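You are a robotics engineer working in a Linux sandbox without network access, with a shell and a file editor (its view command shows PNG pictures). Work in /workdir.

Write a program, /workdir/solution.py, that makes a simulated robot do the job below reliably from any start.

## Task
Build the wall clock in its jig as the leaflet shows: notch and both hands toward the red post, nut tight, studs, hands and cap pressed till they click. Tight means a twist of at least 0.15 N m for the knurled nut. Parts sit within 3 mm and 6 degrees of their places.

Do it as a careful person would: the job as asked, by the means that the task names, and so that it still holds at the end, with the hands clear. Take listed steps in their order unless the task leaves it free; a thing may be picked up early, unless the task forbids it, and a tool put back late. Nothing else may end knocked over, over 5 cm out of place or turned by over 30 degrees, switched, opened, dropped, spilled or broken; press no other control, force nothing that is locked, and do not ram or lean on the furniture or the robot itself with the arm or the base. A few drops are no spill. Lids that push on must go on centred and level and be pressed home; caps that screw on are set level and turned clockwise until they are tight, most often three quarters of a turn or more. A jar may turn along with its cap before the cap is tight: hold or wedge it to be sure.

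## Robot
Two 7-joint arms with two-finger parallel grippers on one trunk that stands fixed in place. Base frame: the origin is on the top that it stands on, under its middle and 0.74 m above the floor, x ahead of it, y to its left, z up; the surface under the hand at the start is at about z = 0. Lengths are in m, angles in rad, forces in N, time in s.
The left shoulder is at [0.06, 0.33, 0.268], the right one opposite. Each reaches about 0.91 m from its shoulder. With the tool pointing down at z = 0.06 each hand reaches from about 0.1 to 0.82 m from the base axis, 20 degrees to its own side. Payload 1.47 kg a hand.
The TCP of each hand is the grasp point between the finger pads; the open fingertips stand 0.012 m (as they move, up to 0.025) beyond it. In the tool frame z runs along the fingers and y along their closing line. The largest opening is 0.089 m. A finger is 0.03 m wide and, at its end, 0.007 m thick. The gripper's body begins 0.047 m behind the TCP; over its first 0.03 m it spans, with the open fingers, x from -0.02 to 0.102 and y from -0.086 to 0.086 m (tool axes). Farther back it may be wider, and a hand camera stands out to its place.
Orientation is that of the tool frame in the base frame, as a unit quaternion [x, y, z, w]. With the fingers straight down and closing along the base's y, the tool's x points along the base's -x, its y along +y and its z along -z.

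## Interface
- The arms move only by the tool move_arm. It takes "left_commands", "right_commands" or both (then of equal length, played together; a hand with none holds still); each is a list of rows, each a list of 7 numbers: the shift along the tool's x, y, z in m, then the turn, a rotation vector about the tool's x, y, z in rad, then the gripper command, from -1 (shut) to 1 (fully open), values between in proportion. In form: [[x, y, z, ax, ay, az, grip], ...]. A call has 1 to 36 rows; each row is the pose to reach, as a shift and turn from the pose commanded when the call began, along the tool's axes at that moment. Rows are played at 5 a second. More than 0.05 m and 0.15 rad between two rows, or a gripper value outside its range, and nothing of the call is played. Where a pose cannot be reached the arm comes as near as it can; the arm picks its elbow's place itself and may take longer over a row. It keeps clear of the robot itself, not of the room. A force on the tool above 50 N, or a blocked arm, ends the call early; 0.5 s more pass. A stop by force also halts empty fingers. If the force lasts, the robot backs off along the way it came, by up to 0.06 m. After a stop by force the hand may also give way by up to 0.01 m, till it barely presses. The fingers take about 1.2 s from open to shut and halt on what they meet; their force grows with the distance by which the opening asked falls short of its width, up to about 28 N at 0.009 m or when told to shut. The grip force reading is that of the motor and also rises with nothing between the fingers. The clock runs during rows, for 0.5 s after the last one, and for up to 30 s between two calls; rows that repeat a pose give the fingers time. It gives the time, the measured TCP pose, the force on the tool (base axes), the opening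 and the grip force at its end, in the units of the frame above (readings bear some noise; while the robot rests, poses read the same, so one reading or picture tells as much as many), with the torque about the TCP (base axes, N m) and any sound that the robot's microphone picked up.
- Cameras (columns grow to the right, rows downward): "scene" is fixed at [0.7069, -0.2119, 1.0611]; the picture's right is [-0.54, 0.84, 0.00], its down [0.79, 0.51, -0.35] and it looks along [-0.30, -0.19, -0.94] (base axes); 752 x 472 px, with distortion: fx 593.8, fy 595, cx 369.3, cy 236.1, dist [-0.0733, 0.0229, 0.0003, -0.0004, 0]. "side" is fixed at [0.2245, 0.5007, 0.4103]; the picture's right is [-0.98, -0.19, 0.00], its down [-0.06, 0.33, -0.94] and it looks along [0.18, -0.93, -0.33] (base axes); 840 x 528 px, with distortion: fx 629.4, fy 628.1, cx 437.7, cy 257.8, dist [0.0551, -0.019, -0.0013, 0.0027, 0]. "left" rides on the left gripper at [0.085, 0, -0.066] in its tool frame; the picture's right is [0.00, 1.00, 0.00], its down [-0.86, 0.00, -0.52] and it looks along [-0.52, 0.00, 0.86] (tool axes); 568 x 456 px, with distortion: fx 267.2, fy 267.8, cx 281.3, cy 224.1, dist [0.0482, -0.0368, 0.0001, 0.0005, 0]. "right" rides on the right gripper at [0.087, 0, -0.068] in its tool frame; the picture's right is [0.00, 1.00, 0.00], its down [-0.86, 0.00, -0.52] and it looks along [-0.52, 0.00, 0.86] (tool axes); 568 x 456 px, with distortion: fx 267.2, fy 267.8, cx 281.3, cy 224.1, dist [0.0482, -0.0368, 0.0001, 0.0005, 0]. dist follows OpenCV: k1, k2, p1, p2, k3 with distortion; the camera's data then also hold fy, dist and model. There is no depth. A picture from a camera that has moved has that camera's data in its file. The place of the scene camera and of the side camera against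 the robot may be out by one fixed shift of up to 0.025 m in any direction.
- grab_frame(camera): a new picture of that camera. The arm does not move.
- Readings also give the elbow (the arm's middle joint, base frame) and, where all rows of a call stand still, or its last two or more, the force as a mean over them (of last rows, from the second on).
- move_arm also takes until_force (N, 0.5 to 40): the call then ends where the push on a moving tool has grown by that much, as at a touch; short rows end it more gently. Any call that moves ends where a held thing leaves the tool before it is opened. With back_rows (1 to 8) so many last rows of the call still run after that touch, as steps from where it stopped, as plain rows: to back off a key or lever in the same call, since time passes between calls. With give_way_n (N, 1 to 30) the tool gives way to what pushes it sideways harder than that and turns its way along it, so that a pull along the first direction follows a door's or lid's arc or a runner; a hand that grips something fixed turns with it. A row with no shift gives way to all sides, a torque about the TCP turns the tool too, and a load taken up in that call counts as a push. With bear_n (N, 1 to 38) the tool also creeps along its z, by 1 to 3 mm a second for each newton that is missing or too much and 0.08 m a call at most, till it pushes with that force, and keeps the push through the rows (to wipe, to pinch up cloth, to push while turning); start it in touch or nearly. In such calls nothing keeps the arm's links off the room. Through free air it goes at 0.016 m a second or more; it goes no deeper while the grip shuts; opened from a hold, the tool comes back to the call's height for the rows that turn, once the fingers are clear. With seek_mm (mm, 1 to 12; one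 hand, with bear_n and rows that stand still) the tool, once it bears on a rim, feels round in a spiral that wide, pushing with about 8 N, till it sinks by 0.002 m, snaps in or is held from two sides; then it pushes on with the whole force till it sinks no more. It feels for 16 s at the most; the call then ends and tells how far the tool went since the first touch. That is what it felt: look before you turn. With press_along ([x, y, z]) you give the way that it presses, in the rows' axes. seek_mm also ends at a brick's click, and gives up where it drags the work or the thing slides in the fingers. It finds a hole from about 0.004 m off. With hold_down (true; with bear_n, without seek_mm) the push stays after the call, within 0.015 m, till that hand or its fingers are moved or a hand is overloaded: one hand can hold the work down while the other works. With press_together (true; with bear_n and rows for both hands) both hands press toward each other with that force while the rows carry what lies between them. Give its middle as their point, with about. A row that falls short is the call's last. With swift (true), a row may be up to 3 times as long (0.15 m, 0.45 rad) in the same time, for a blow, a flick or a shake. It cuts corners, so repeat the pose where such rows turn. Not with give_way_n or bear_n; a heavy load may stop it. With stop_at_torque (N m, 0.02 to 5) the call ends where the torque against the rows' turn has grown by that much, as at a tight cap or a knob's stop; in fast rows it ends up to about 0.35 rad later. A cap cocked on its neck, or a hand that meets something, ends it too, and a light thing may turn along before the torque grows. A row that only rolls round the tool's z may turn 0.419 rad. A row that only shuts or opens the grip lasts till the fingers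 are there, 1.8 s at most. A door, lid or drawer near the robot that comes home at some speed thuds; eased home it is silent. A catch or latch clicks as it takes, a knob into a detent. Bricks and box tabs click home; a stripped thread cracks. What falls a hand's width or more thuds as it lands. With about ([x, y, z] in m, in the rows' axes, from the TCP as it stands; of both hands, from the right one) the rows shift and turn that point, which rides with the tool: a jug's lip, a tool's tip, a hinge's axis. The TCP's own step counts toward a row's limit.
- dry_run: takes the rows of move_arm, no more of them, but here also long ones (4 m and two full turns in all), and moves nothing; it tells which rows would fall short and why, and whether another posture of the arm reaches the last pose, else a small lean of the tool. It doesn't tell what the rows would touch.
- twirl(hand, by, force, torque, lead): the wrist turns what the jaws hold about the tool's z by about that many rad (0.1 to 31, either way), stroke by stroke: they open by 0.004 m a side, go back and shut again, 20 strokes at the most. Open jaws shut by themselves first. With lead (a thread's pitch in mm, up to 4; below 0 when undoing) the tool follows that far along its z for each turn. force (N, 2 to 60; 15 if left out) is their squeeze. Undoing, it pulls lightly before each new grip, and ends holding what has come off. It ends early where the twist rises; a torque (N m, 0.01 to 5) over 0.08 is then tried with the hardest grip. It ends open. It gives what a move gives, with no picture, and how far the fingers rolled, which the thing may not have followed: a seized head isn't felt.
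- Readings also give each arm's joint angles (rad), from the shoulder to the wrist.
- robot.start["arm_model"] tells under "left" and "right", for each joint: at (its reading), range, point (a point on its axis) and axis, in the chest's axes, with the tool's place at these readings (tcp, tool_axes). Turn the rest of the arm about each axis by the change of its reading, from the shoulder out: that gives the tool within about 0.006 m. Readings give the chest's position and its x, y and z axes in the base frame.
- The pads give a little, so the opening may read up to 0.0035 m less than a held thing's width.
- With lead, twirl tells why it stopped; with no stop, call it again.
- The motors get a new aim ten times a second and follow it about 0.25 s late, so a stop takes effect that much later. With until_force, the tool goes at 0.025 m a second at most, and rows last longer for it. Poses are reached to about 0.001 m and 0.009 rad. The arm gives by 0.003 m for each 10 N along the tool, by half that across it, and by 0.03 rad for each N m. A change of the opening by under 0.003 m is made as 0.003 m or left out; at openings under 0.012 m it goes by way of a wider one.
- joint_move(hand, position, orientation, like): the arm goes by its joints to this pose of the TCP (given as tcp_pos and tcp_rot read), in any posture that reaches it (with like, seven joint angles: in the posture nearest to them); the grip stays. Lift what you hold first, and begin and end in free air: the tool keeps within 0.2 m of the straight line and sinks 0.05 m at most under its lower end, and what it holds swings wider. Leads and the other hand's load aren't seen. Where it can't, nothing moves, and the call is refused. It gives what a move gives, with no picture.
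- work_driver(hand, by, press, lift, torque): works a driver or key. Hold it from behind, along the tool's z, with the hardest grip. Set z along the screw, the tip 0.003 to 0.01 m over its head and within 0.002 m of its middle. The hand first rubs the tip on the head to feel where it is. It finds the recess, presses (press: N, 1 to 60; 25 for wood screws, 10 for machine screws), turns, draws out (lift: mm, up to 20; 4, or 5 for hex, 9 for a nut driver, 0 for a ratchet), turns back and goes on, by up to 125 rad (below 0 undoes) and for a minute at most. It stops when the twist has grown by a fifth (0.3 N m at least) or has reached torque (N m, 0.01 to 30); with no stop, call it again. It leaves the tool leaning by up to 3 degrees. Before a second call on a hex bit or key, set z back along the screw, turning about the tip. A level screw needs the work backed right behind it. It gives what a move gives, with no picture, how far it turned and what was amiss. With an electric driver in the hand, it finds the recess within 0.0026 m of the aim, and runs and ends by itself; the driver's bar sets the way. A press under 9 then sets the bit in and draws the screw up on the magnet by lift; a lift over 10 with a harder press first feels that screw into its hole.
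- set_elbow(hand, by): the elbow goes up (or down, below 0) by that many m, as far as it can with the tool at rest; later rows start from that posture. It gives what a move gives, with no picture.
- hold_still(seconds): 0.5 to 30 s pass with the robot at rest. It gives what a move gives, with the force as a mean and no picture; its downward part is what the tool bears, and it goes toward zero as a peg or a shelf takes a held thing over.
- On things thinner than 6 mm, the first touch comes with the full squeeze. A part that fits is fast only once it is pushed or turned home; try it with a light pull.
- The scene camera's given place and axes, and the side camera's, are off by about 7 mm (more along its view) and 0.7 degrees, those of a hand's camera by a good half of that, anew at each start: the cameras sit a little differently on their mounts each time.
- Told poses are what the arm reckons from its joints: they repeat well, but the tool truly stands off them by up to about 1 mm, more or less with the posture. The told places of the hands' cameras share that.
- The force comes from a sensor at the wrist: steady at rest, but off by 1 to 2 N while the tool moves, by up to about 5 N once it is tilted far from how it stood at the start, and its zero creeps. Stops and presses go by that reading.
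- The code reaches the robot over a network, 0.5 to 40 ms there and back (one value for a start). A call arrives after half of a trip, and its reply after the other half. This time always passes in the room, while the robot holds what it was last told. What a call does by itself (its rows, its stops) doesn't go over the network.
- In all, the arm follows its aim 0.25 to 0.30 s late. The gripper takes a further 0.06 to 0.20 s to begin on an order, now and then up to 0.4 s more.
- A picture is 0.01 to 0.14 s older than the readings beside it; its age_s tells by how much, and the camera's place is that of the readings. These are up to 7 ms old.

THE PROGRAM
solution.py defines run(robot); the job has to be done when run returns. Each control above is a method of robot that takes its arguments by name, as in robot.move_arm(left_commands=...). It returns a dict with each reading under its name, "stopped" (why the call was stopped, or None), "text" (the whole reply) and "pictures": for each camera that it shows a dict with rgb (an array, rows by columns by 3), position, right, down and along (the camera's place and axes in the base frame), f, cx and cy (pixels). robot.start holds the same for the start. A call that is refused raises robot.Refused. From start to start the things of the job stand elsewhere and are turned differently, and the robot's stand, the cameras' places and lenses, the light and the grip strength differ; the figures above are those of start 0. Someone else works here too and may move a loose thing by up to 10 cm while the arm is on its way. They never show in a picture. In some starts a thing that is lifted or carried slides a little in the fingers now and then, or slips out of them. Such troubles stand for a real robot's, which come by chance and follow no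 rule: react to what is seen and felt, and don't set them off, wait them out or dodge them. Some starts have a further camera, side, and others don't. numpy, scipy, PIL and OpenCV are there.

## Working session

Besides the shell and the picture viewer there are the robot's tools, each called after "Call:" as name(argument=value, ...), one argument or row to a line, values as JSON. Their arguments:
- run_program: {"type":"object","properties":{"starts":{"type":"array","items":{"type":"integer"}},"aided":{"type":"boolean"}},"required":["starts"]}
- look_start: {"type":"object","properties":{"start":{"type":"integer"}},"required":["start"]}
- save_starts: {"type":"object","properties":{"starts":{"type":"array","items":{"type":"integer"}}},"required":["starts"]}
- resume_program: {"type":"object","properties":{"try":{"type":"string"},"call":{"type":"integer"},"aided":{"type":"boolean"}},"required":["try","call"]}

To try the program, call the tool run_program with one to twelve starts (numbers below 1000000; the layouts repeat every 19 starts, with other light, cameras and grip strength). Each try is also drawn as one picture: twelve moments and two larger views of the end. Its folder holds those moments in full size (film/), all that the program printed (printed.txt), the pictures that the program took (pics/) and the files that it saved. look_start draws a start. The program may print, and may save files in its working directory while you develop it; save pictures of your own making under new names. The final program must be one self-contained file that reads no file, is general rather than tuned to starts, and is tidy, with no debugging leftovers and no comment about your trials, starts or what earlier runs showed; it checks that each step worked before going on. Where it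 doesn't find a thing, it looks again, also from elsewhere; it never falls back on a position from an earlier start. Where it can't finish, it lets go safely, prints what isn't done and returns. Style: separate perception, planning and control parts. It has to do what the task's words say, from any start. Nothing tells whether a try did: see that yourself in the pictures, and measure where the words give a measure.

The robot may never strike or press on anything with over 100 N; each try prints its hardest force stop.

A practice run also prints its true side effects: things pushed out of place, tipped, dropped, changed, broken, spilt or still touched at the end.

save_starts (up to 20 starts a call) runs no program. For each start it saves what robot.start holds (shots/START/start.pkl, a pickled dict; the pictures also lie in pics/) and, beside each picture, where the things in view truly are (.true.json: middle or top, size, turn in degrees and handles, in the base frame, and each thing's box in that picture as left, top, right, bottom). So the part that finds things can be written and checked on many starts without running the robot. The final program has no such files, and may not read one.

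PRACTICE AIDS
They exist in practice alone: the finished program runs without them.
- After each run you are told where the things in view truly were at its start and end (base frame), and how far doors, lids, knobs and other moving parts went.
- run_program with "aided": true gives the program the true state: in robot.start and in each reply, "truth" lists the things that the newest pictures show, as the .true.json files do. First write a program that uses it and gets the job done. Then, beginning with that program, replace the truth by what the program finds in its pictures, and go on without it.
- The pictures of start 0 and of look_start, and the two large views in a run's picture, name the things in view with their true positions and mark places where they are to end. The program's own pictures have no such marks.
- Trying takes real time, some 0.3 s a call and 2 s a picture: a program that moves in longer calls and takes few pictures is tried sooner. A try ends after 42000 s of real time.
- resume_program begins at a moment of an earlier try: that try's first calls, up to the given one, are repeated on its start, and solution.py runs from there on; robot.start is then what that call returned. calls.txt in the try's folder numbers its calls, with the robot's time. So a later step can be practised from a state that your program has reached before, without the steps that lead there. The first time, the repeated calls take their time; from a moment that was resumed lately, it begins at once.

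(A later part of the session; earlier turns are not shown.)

```bash
cd /workdir && sed -n 235,341p src/20_perception.py; cat src/22_silhouettes.py
```

```text
    shifts = [edges.best_shift(guess, reach)[0] for edges in edge_sets] if reach else None
    change = refine(edge_sets, lambda p, index: (guess @ make_pose(p[:3], p[3:]), None), spreads, reaches, shifts)
    pose = guess @ make_pose(change[:3], change[3:])
    _LOG['edges'] = (edge_sets, pose)  #DBG
    return pose, float(np.average([edges.support(pose) for edges in edge_sets], weights=[len(e.points) for e in edge_sets]))


def jig_outline():
    outline = Outline(0.004).rectangle(PLATE_LOW, PLATE_HIGH, PLATE_HIGH[2])
    for half in (HOUSING_HALF, POCKET_HALF):
        outline.rectangle((-half, -half), (half, half), HOUSING_TOP)
    for post in POSTS:
        outline.circle(post, POST_RADIUS, POST_TOP).column(post, POST_RADIUS, 0.02, POST_TOP - 0.002)
    return outline.column(RED_POST, RED_POST_RADIUS, 0.015, RED_POST_TOP - 0.002)


def board_outline():
    outline = Outline(0.004).rectangle(np.negative(BOARD_HALF), BOARD_HALF, BOARD_TOP)
    for hole in BOARD_HOLES:
        outline.circle(hole, 0.0028, BOARD_TOP)
    for (x, y), half in RIDGES:
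        for side, end in itertools.product((-1, 1), repeat=2):
            outline.line((x + end * 0.011, y + side * half, RIDGE_TOP), (x + end * 0.018, y + side * half, RIDGE_TOP))
    return outline


def disc_outline():
    return Outline(0.004).circle((0, 0), FACE_RADIUS, 0)


def face_outline():
    """The edges of the clock face; its frame lies in its top, with x toward the notch."""
    outline = Outline(0.004).circle((0, 0), FACE_RADIUS, 0, 0.07, 2 * np.pi - 0.07)
    outline.spacing = 0.0015
    for hole in STUD_HOLES:
        outline.circle(hole, 0.0056, 0).circle(hole, 0.0031, 0)
    corners = [(FACE_RADIUS, NOTCH_HALF_WIDTH, 0), (NOTCH_ROOT, NOTCH_HALF_WIDTH, 0),
               (NOTCH_ROOT, -NOTCH_HALF_WIDTH, 0), (FACE_RADIUS, -NOTCH_HALF_WIDTH, 0)]
    for start, end in zip(corners, corners[1:]):
        outline.line(start, end)
    return outline


def part_outline(part):
    outline = Outline(0.0012)
    if part is not CAP:
        outline.circle((0, 0), part.hole, part.height)
    if part is not HANGER:
        outline.circle((0, 0), part.radius, part.height)
    for (start, end), side in itertools.product(zip(part.blade, part.blade[1:]), (-1, 1)):
        start, end = (np.array([x, side * y, 0.0018]) for x, y in (start, end))
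        if part is HANGER:
            if start[1] == end[1]:
                outline.line(start, end)
        elif start[0] > 0:
            outline.line(start + max(0.009 - start[0], 0) * unit(end - start), end)
    if part is HANGER:
        outline.circle((0.042, 0), 0.0033, part.height)
        for x in (part.blade[0][0], part.blade[-1][0]):
            outline.line((x, -0.004, part.height), (x, 0.004, part.height))
    return outline


def locate_shaft(views, guess, stack, solids):
    """The shaft's foot, from the steps that stand out above the parts stacked on it, and the share of edges found."""
    outline, steps, low = Outline(0.0008), [], stack
    for radius, top in SHAFT_STEPS:
        if top > low + 0.002:
            outline.column((0, 0), radius, max(low, top - 0.012) + 0.0007, top - 0.0007).circle((0, 0), radius, top)
            steps.append(Column(guess[:2, 3], radius, low, top))
            low = top
    return fit_outline(views, outline, guess, [*solids, *steps], (0.0015, 0.0015, 0.0007, 1e-6, 1e-6, 1e-6), 4, reaches=(2.5, 1.5, 1.5))


def best_turn(views, outline, pose, turns, reach, solids=lambda pose: ()):
    """The pose, turned about its z by one of the angles, at which an outline matches best within `reach` pixels."""
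    def match(trial):
        edge_sets = [Edges(view, outline, trial, solids(trial), margin=0.008) for view in views]
        return sum(edges.best_shift(trial, reach)[1] for edges in edge_sets if len(edges.points) >= 8)

    return max((pose @ flat_pose(0, 0, turn) for turn in turns), key=match)


def calibrate(views, jig, reaches=(27, 9, 0)):
    """The hand camera's correction and the jig's pose, from views of the jig with the wrist turned in various ways."""
    mount = inverse(views[0].told) @ views[0].pose
    for reach in reaches:
        edge_sets = [Edges(view, jig_outline(), jig, jig_solids(jig), margin=0.008 if reach else 0.003) for view in views]
        edge_sets = [edges for edges in edge_sets if len(edges.points) >= 60]
        if len(edge_sets) < 3:
            return mount, jig, 0.0
        shifts = [edges.best_shift(jig, reach)[0] for edges in edge_sets] if reach else None

        def model(p, index):
            camera = edge_sets[index].view.told @ mount @ make_pose(p[:3], p[3:6])
            return jig @ flat_pose(*p[6:9]), shifted(camera, p[9 + 3 * index:12 + 3 * index])

        spreads = [0.006] * 3 + [0.008] * 3 + [0.01, 0.01, 0.05] + [0.0002] * 3 * len(edge_sets)
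        change = refine(edge_sets, model, spreads, (6, 4, 3) if reach else (3, 2, 1.5), shifts)
        support = np.mean([edges.support(*model(change, index)) for index, edges in enumerate(edge_sets)])
        _LOG['calib'] = (edge_sets, [model(change, i) for i in range(len(edge_sets))], change)  #DBG
        mount, jig = mount @ make_pose(change[:3], change[3:6]), jig @ flat_pose(*change[6:9])
        for view in views:
            view.pose = view.told @ mount
    return mount, jig, support


# ----------------------------------------------------------------------------------------------------------------------
# Fitting the silhouettes of the small loose parts
# ----------------------------------------------------------------------------------------------------------------------

MISMATCH_LIMIT = 0.2


def yellowness(image):
    """Near 1 on brass, about 0.35 on wood and near 0 on grey, whatever the shade."""
    return 1 - (image[..., 2] + 3) / (image[..., 1] * 0.6 + image[..., 0] * 0.4 + 6)


class Patch:
    """The pixels round a loose part in one view, with the share of each that looks like the part."""

    def __init__(self, view, body, centre, solids):
        self.view = view
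        self.scale = scale = view.scale(centre) / (unit(centre - view.eye) @ view.pose[:3, 2]) ** 0.5
        reach = (body.reach + 0.006) * scale
        middle = np.round(view.project(centre))
        steps = np.arange(-int(reach), int(reach) + 1)
        pixels = middle + np.stack(np.meshgrid(steps, steps), -1).reshape(-1, 2)
        pixels = pixels[np.linalg.norm(pixels - middle, axis=1) < reach]
        front = view.eye + view.rays(pixels) * (np.linalg.norm(centre - view.eye) - body.reach)
        self.pixels = pixels[view.sees(front, solids, 0.001, 0.001)]
        self.usable = len(self.pixels) > 0.5 * len(pixels)
        if not self.usable:
            return
        colours = sample(cv2.GaussianBlur(view.image, (0, 0), 0.5), self.pixels)
        distance = np.linalg.norm(self.pixels - middle, axis=1) / scale
        around, within = distance > body.reach + 0.002, distance < 0.8 * body.reach
        if around.sum() < 20 or within.sum() < 12:
            self.usable = False
            return
        value = yellowness(colours)
        ground = np.percentile(value[around], 70)
        self.contrast = np.percentile(value[within], 75) - ground
        self.share = np.clip((value - ground) / max(self.contrast, 0.1) * 1.3 - 0.15, 0, 1)
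        glint = colours[:, 1] > 1.12 * np.percentile(colours[around, 1], 90)
        self.weights = np.where(glint & (self.share < 0.6), 0.05, 1.0)

    def depth_in(self, body, pose):
        """How far each pixel lies inside the body's silhouette; below 0 outside."""
        depth = np.full(len(self.pixels), -np.inf)
        for piece in body.pieces:
            hull = cv2.convexHull(self.view.project(place(pose, body.rings(piece))).astype("f"))[:, 0].astype(float)
            inward = unit((np.roll(hull, -1, 0) - hull)[:, ::-1] * (-1, 1) + 1e-9)
            depth = np.maximum(depth, (self.pixels @ inward.T - (hull * inward).sum(1)).min(1))
        return depth

    def errors(self, body, pose, softness):
        return (0.5 + 0.5 * np.tanh(self.depth_in(body, pose) / softness) - self.share) * self.weights

    def mismatch(self, body, pose):
        """The pixels in and next to the silhouette that contradict it, as a share of its area."""
        depth = self.depth_in(body, pose)
        wrong = np.maximum(np.abs(self.errors(body, pose, 1.0)) - 0.25, 0) / 0.75
        area = (depth > 0).sum()
        return float(wrong[depth > -5].sum() / area) if area > 0.25 * (body.reach * self.scale) ** 2 else 1.0


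def fit_body(patches, body, guess, spreads=(0.004, 0.004, 0.004, 0.4, 0.4), steps=(2.5, 1.5, 1.0, 1.0, 1.0)):
    """The pose near the guess at which a body's silhouette fits the patches, and the mismatch that is left.

    `spreads` tells how far it may shift along the base's axes and tilt about its own."""
    spreads, values = np.array(spreads, float), np.zeros(5)
    nudges = np.array([1e-4, 1e-4, 1e-4, 0.01, 0.01]) / spreads

    def pose_for(trial):
        change = trial * spreads
        return shifted(guess @ turned(np.eye(4), body.middle, (*change[3:], 0)), change[:3])

    for softness in steps:
        def errors(trial):
            return np.concatenate([patch.errors(body, pose_for(trial), softness) for patch in patches]) / 0.6

        error = errors(values)
        slope = np.stack([(errors(values + nudge * axis) - error) / nudge for nudge, axis in zip(nudges, np.eye(5))], 1)
        values -= 1.3 * np.linalg.solve(slope.T @ slope + 1.3 * np.eye(5), slope.T @ error + values)
    pose = pose_for(values)
    return pose, float(np.mean([patch.mismatch(body, pose) for patch in patches]))


def axis_pose(body, middle, axis):
    """The pose that puts a body's middle at a point and its z along an axis."""
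    axis = unit(axis)
    across = unit(np.cross(Z, axis)) if abs(axis[2]) < 0.9999 else Y
    return make_pose(middle, np.array([np.cross(across, axis), across, axis]).T) @ make_pose(-body.middle)


def rest_poses(body, centre, level):
    """The ways in which a body can rest on a level, each with the freedom that is left to it."""
    turns = np.arange(12) * np.pi / 6
    standing, lying = (0.004, 0.004, 0.0007, 0.01, 0.01), (0.004, 0.004, 0.0007, 0.4, 0.01)
    if body is STUD_BODY:
        ways = [(-Z, standing)] + [(heading(turn) - 0.035 * Z, lying) for turn in turns]
    else:
        ways = [(Z, standing)]
    for axis, freedom in ways:
        pose = axis_pose(body, centre, axis)
        yield shifted(pose, (level - body.underside(pose)) * Z), freedom


def locate_cap(views, centre, level, solids):
    """The cap's side lies in shade, so it is found by its bright top."""
    outline = Outline(0.0012).circle((0, 0), CAP.radius - 0.00045, CAP.height - 0.0005)
    guess = flat_pose(*centre[:2], 0, level)
    spreads = (0.004, 0.004, 0.0007, 1e-6, 1e-6, 1e-6)
    pose, support = fit_outline(views, outline, guess, solids, spreads, 9, lambda view: 2 * view.image[..., 2], (3, 2, 1.5))
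    return pose, 0.4 * (1 - support)


def locate_body(views, body, centre, level, solids, before=None):
    """The pose of a loose part near a point on a level, and the mismatch that is left. `before` is its last known pose."""
    if body is CAP_BODY:
        return locate_cap(views, centre, level, solids)
    pose, _ = next(rest_poses(body, centre, level))
    for attempt in range(3):
        patches = [Patch(view, body, place(pose, body.middle), solids) for view in views]
        patches = [patch for patch in patches if patch.usable]
        if not patches:
            return pose, 1.0
        if attempt < 2:
            pose, _ = fit_body(patches, body, pose, (0.004, 0.004, 0.003 if len(patches) > 1 else 1e-4, 0.01, 0.01), (4, 3, 2))
    _LOG['patches'] = patches  #DBG
    centre = place(pose, body.middle)

    def best(guesses):
        rough = sorted(((*fit_body(patches, body, *guess, (3.0, 2.0)), guess[1]) for guess in guesses), key=lambda fit: fit[1])
        return min((fit_body(patches, body, pose, freedom) for pose, _, freedom in rough[:3]), key=lambda fit: fit[1])

    pose, mismatch = best(rest_poses(body, centre, level))
    if (mismatch > 0.06 or body is NUT_BODY) and len(patches) > 1:
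        slants = (1.2,) if body is NUT_BODY else (-0.5, 0.5)
        leaning = [axis_pose(body, centre, heading(turn) + slant * Z) for turn in np.arange(8) * np.pi / 4 for slant in slants]
        leaning = [shifted(pose, (level - body.underside(pose)) * Z) for pose in leaning] + ([] if before is None else [before])
        askew = best((pose, (0.004, 0.004, 0.004, 0.4, 0.4)) for pose in leaning)
        _LOG['askew'] = askew  #DBG
        if askew[1] < 0.6 * mismatch - 0.005:
            return askew
    return pose, mismatch


def relocate_item(views, item, solids):
    """The pose of a loose part in new views if it still lies about where it did, and the mismatch; None if unseen."""
    patches = [patch for patch in (Patch(view, item.body, item.centre, solids) for view in views) if patch.usable]
    if not patches:
        return None
    if item.body is CAP_BODY:
        return locate_cap([patch.view for patch in patches], item.centre, item.pose[2, 3], solids)
    lying = item.body is STUD_BODY and abs(item.axis[2]) < 0.9
    return fit_body(patches, item.body, item.pose, (0.001, 0.001, 0.0005, 0.1 if lying else 0.01, 0.01))
```

```bash
cd /workdir && python3 dev/pk.py out 3 1.6 crop=150,100,420,380 runs/032_start15/0800_held.pkl runs/029_start15/1493_held.pkl runs/032_start2/0784_held.pkl runs/029_start15/1255_held.pkl runs/031_start17/0471_held.pkl runs/029_start15/1287_held.pkl; cat dev/pk.py
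```

```text
import sys, pickle, cv2, numpy as np
# pk.py out cols scale [crop=x0,y0,x1,y1] files.pkl
a=sys.argv[1:]; out,cols,sc=a[0],int(a[1]),float(a[2]); a=a[3:]; crop=None
if a[0].startswith('crop='): crop=[int(x) for x in a[0][5:].split(',')]; a=a[1:]
ims=[]
for f in a:
    im=pickle.load(open(f,'rb'))['pic']['rgb'][:,:,::-1].copy() if f.endswith('pkl') else cv2.imread(f)
    if crop: im=im[crop[1]:crop[3],crop[0]:crop[2]]
    im=(255*(im/255.)**0.75).astype(np.uint8)
    im=cv2.resize(im,None,fx=sc,fy=sc,interpolation=cv2.INTER_CUBIC if sc>1 else cv2.INTER_AREA)
    cv2.putText(im,f.split('/')[-1][:-4],(2,12),0,0.45,(0,255,0),1); ims.append(im)
h=max(i.shape[0] for i in ims); w=max(i.shape[1] for i in ims)
ims=[cv2.copyMakeBorder(i,0,h-i.shape[0],0,w-i.shape[1],cv2.BORDER_CONSTANT) for i in ims]
while len(ims)%cols: ims.append(np.zeros_like(ims[0]))
cv2.imwrite('/workdir/view/'+out+'.png',np.vstack([np.hstack(ims[i:i+cols]) for i in range(0,len(ims),cols)]))
```

View /workdir/view/out.png

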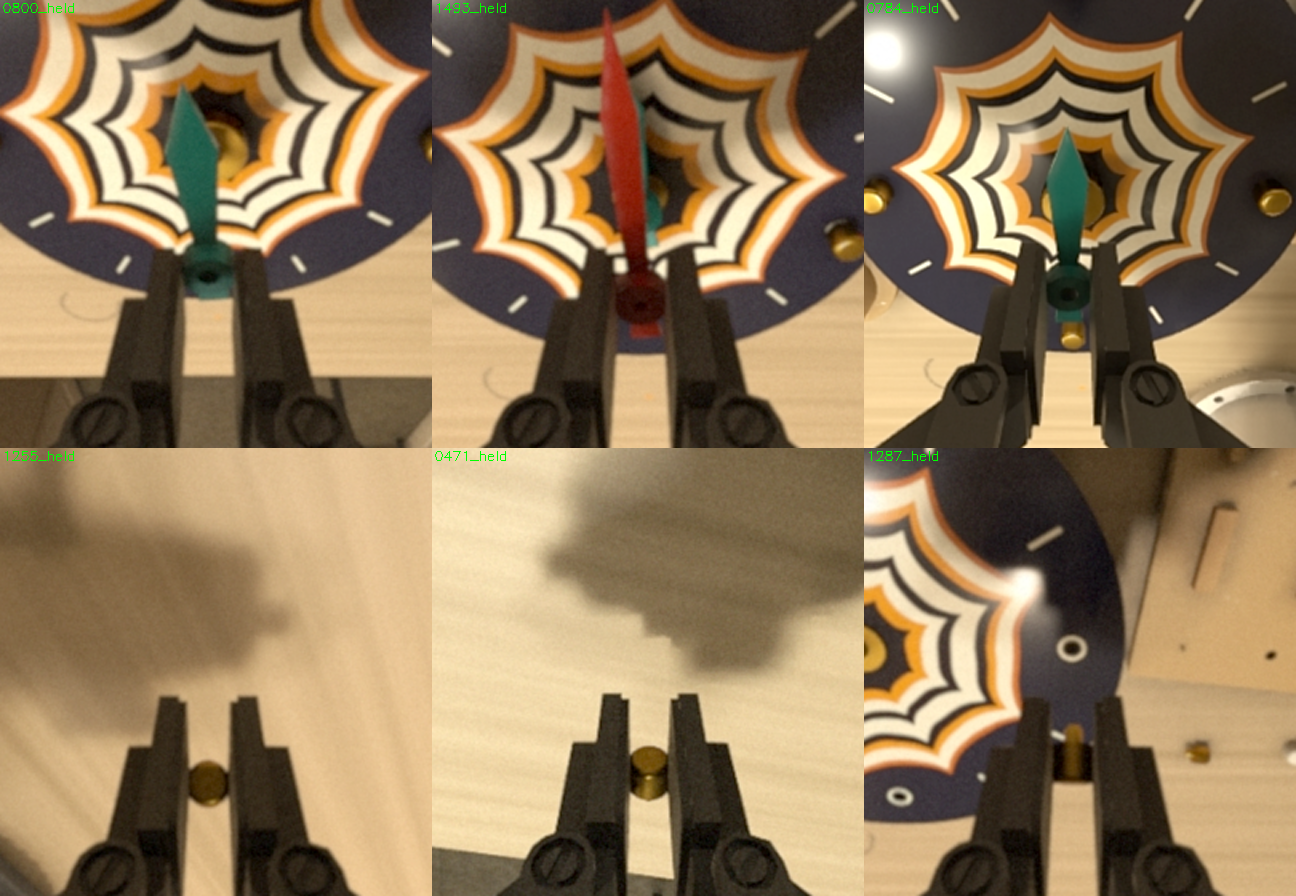

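```bash
cd /workdir && cat src/24_search.py
```

```text
# ----------------------------------------------------------------------------------------------------------------------
# Searching the bench by colour
# ----------------------------------------------------------------------------------------------------------------------

def colour_cues(view):
    """Maps from 0 to 1 that tell how a pixel differs from the wood of the bench, whatever the light's colour."""
    tone = np.log(cv2.GaussianBlur(view.image, (0, 0), 0.6) + 4)
    area = view.open_area(0.004) * (view.image.min(-1) < 250)
    rows, columns = np.mgrid[4:len(tone):6, 4:tone.shape[1]:6].reshape(2, -1)
    ground = view.on_level(np.c_[columns, rows], 0.0)
    colours = tone[rows, columns][(area[rows, columns] > 0) & (np.linalg.norm(ground - (0.35, 0, 0), axis=1) < 0.8)]
    colours = colours if len(colours) > 50 else tone[rows, columns]
    colours = colours[colours[:, 1] >= np.percentile(colours[:, 1], 35)]
    warmth = colours[:, 0] - colours[:, 2]
    steps = np.arange(0, 1.5, 0.01)
    votes = np.exp(-0.5 * ((warmth - steps[:, None]) / 0.035) ** 2).sum(1)
    commonest = steps[np.argmax(votes * np.exp(3 * np.minimum(steps - np.median(warmth), 0.15)))]
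    nearest = np.argsort(np.abs(warmth - commonest))[:len(warmth) // 5 + 1]
    red, green, blue = np.moveaxis(tone - np.median(colours[nearest], 0), -1, 0)
    cues = {"grey": (blue - red - 0.05) / 0.22, "wood": np.minimum(1 - (blue - red - 0.05) / 0.22, 2 + green / 0.7),
            "dark": -(green + 0.2) / 0.8, "pale": np.minimum((blue - red - 0.03) / 0.1, 1.5 + green / 0.6),
            "red": (red - green - 0.15) / 0.4, "teal": (green - red - 0.2) / 0.4}
    return {name: (np.clip(cue, 0, 1) * area).astype(np.float32) for name, cue in {**cues, "seen": 1}.items()}


def ring(radius, z, count=16):
    return [(*(radius * heading(angle))[:2], z) for angle in np.arange(count) * 2 * np.pi / count]


def lattice(xs, ys, z):
    return [(x, y, z) for x in xs for y in ys]


def on_slot(part, xs):
    return [(*place(flat_pose(*part.slot), (x, 0, 0))[:2], RIDGE_TOP + 0.002) for x in xs]


# What shows where on a thing: cue, points in the thing's frame, and how far off the cue may be.
JIG_MARKS = [("grey", lattice((-0.06, -0.02, 0.02, 0.06, 0.1), (-0.06, 0.06), 0.01) + lattice((-0.06, 0.1), (-0.025, 0.025), 0.01), 0),
             ("wood", lattice((-0.05, 0.02, 0.09), (-0.09, 0.09), 0.01) + lattice((-0.09, 0.135), (-0.05, 0.05), 0.01), 0),
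             ("grey", lattice((-0.03, 0, 0.03), (-0.03, 0, 0.03), 0.06), 0),
             ("red", [(*RED_POST, z) for z in (0.03, 0.05, 0.07)], 0.006)]
FACE_MARKS = [("grey", ring(0.09, 0.046), 0), ("dark", ring(0.09, 0.046), 0), ("wood", ring(0.115, 0.046), 0),
              ("red", ring(0.058, 0.046), 0.008), ("pale", ring(0.04, 0.046), 0.008)]
BOARD_MARKS = [("teal", on_slot(HOUR, (0, 0.015, 0.035)), 0.004), ("red", on_slot(MINUTE, (0, 0.02, 0.04, 0.055)), 0.004),
               ("grey", on_slot(HANGER, (0.012, 0.022, 0.032)), 0.004), ("dark", on_slot(RUBBER, (-0.007, 0.007)), 0.004),
               ("wood", lattice((-0.04, 0.02), (-0.09, -0.03, 0.03, 0.09), BOARD_TOP), 0)]
LEAFLET_MARKS = [("pale", lattice((0.012 * LEAFLET_SLOPE,), np.linspace(-0.2, 0.2, 9), 0.012), 0.004),
                 *[("pale", lattice((z * LEAFLET_SLOPE,), np.linspace(-0.2, 0.2, 7), z), 0.008) for z in (0.08, 0.16)],
                 ("wood", lattice((-0.015,), np.linspace(-0.2, 0.2, 9), 0.0), 0),
                 ("wood", lattice((0.02 * LEAFLET_SLOPE,), (-0.23, 0.23), 0.02), 0)]


def search(views, marks, low, high, yaws, frame=np.eye(4), cell=0.005, count=3):
    """The flat poses, within a rectangle of the frame, at which a thing's marks show best: (score, pose), best first."""
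    pad = int(max(np.hypot(x, y) for _, points, _ in marks for x, y, _ in points) / cell) + 2
    xs, ys = (np.arange(start - pad * cell, end + pad * cell, cell) for start, end in zip(low, high))
    grid = place(frame, np.stack(np.meshgrid(xs, ys, [0.0], indexing="ij"), -1)[:, :, 0])
    layers = {}
    for name, points, slack in marks:
        for z in {point[2] for point in points}:
            cue, seen = (sum(view.on_grid(key, grid + z * Z, cell) for view in views) for key in (name, "seen"))
            size = 2 * round(slack / cell) + 1
            layers[name, z, slack] = cv2.dilate(cue / np.maximum(seen, 1), np.ones((size, size), np.uint8))
    best = np.zeros((2, len(xs) - 2 * pad, len(ys) - 2 * pad))
    for yaw in yaws:
        score = 1.0
        for name, points, slack in marks:
            steps = np.round(place(flat_pose(0, 0, yaw), points)[:, :2] / cell).astype(int) + pad
            score = score * (0.1 + sum(layers[name, point[2], slack][i:i + best.shape[1], j:j + best.shape[2]]
                                       for point, (i, j) in zip(points, steps)) / len(points))
        better = score > best[0]
        best[0][better], best[1][better] = score[better], yaw
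    found = []
    for _ in range(count):
        i, j = np.unravel_index(np.argmax(best[0]), best[0].shape)
        found.append((best[0, i, j] / 1.1 ** len(marks), frame @ flat_pose(xs[i + pad], ys[j + pad], best[1, i, j])))
        best[0, max(i - 8, 0):i + 9, max(j - 8, 0):j + 9] = 0
    return found


def best_fit(views, outline, guesses, spreads, solids=()):
    """The guess that, once fitted, is borne out best, and the share of its edges that was found."""
    fits = [fit_outline(views, outline, guess, solids, spreads, reach=12, reaches=(6, 4, 2.5)) for guess in guesses]
    pose = max(fits, key=lambda fit: fit[1])[0]
    return fit_outline(views, outline, pose, solids, spreads)


def find_leaflet(views, jig, solids):
    guesses = search(views, LEAFLET_MARKS, (0.1, -0.3), (0.4, 0.3), np.radians(np.arange(-30, 31, 2)), jig, count=4)
    foot = Outline(0.006).line((0, -LEAFLET_HALF_WIDTH, 0.003), (0, LEAFLET_HALF_WIDTH, 0.003))
    pose, support = best_fit(views, foot, [pose for _, pose in guesses], (0.02, 1e-6, 1e-6, 1e-6, 1e-6, 0.1), solids)

    def edge_step(trial):
        """How much paler it is just inside the side edges than just outside."""
        points = place(trial, lattice((0,), (-1, 1), 0))[:, None] - trial[:3, 3]
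        rise = place(trial, [(z * LEAFLET_SLOPE, 0, z) for z in np.arange(0.01, 0.08, 0.005)])
        inside, outside = (rise + points * (LEAFLET_HALF_WIDTH + offset) for offset in (-0.003, 0.005))
        return sum(np.sum((sample(view.cues["pale"], view.project(inside)) - sample(view.cues["pale"], view.project(outside)))
                          * (sample(view.cues["seen"], view.project(outside)) > 0.9)) for view in views)

    return max((pose @ flat_pose(0, y) for y in np.arange(-0.15, 0.15, 0.003)), key=edge_step), support


def find_board(views, jig, low, high, solids):
    guesses = search(views, BOARD_MARKS, low, high, np.radians(np.arange(0, 360, 3)), jig, count=2)
    return best_fit(views, board_outline(), [pose for _, pose in guesses], (0.01, 0.01, 1e-6, 1e-6, 1e-6, 0.1), solids)


def find_face(views, jig, low, high, solids):
    guesses = [shifted(pose, (STAND_TOP + FACE_THICKNESS) * Z) for _, pose in search(views, FACE_MARKS, low, high, [0.0], jig)]
    disc, _ = best_fit(views, disc_outline(), guesses, (0.01, 0.01, 0.001, 1e-6, 1e-6, 1e-6), solids)
    return fit_face(views, turn_to_notch(views, disc, solids), solids)


def turn_to_notch(views, face, solids):
    """The pose of a face turned so that its x points to the notch."""
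    turns = np.radians(np.arange(0, 360, 0.5))
    rim = np.stack([np.cos(turns), np.sin(turns), 0 * turns], 1)
    marks = np.zeros((2, len(turns)))
    for view in views:
        spots = [place(face, radius * rim) for radius in (0.0975, 0.08 - 0.0044, 0.08 + 0.0044, 0.08)]
        seen = np.all(view.sees(spots, solids), 0)
        edge, inner, outer, hole = np.log(sample(view.image, view.project(spots))[..., 0] + 20)
        notch = ndimage.uniform_filter1d(edge, 7, mode="wrap")
        notch -= np.maximum(np.roll(notch, 12), np.roll(notch, -12))
        ringed = ndimage.uniform_filter1d(np.minimum(inner, outer) - hole, 5, mode="wrap")
        marks += seen * np.roll(seen, 12) * np.roll(seen, -12) * np.maximum([notch, ringed], 0)
    score = marks[0] + sum(np.roll(marks[1], quarter * len(turns) // 4) for quarter in range(4))
    return face @ flat_pose(0, 0, turns[np.argmax(score)])


def fit_face(views, guess, solids, spreads=(0.003, 0.003, 0.001, 0.003, 0.003, 0.03), reach=0):
    return fit_outline(views, face_outline(), guess, solids, spreads, reach)


def brass_cue(colours, seen, cell):
    """How much yellower a small spot is than its surroundings."""
    cue = cv2.GaussianBlur(yellowness(colours), (0, 0), 0.7)
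    window = np.ones((round(0.034 / cell) | 1,) * 2, np.uint8)
    ground = cv2.dilate(np.where(seen, cv2.erode(np.where(seen, cue, 9), window), -9), window)
    return cv2.GaussianBlur(np.minimum(cue - np.maximum(ground, 0.3), 0.45) * seen, (0, 0), 0.003 / cell)


def cap_cue(colours, seen, cell):
    """How much whiter a disc of the cap's size is than anything round it."""
    cue = np.log(colours[..., 2] + 10)
    radius = np.hypot(*np.mgrid[-6:7, -6:7]) * cell
    inside = cv2.erode(cue, (radius < 0.0035).astype(np.uint8))
    around = cv2.dilate(np.where(seen, cv2.blur(cue, (3, 3)), 0), (np.abs(radius - 0.011) < 0.0012).astype(np.uint8))
    return cv2.dilate(np.clip(inside - around, -0.05, 0.3), np.ones((2, 2), np.uint8))


def find_spots(views, grid, cue, solids):
    """The points of a square grid at which a cue stands out in the views that see them: (strength, point), best first."""
    cell = np.linalg.norm((grid[1, 0] - grid[0, 0])[:2])
    coarse = grid[1::3, 1::3]
    total, count = np.zeros((2, *grid.shape[:2]))
    for view in views:
        seen = view.sees(coarse, solids, 0.004, 0.002) & (np.linalg.norm(coarse - view.eye, axis=-1) < 0.5)
        seen = cv2.resize(seen.astype("f"), grid.shape[1::-1]) > 0.99
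        weight = seen / np.linalg.norm(grid - view.eye, axis=-1) ** 2
        total += weight * cue(sample(view.image, view.project(grid)), seen, cell)
        count += weight
    strength = total / (count + 2)
    peaks = (strength == ndimage.maximum_filter(strength, round(0.02 / cell) | 1)) & (strength > 0.06)
    return sorted(((strength[i, j], grid[i, j]) for i, j in zip(*np.nonzero(peaks))), key=lambda spot: -spot[0])


def find_items(views, grid, solids, wanted, known):
    """Those of the wanted bodies that the views show on the surface of the grid, apart from the known items."""
    wanted, found = list(wanted), []
    for cue, height, bodies in ((brass_cue, 0.006, (STUD_BODY, NUT_BODY)), (cap_cue, CAP.height, (CAP_BODY,))):
        if not any(body in wanted for body in bodies):
            continue
        for _, spot in find_spots(views, grid + height * Z, cue, solids)[:18]:
            if distance_to([item.ball for item in known + found], spot) < 0.004:
                continue
            nearest = sorted((view for view in views if view.sees(spot[None], solids, 0.006, 0.002)[0]),
                             key=lambda view: np.linalg.norm(view.eye - spot))[:3]
            fits = [(*locate_body(nearest, body, spot, spot[2] - height, solids), body) for body in bodies]
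            pose, mismatch, body = min(fits, key=lambda fit: fit[1])
            item = Item(body, pose)
            if mismatch < MISMATCH_LIMIT and body in wanted and distance_to([item.ball for item in known + found], item.centre) > 0:
                log('found', body.name, mm(item.centre), item.axis, mismatch)  #DBG
                found.append(item)
                wanted.remove(body)
                if not any(body in wanted for body in bodies):
                    break
    return found
```

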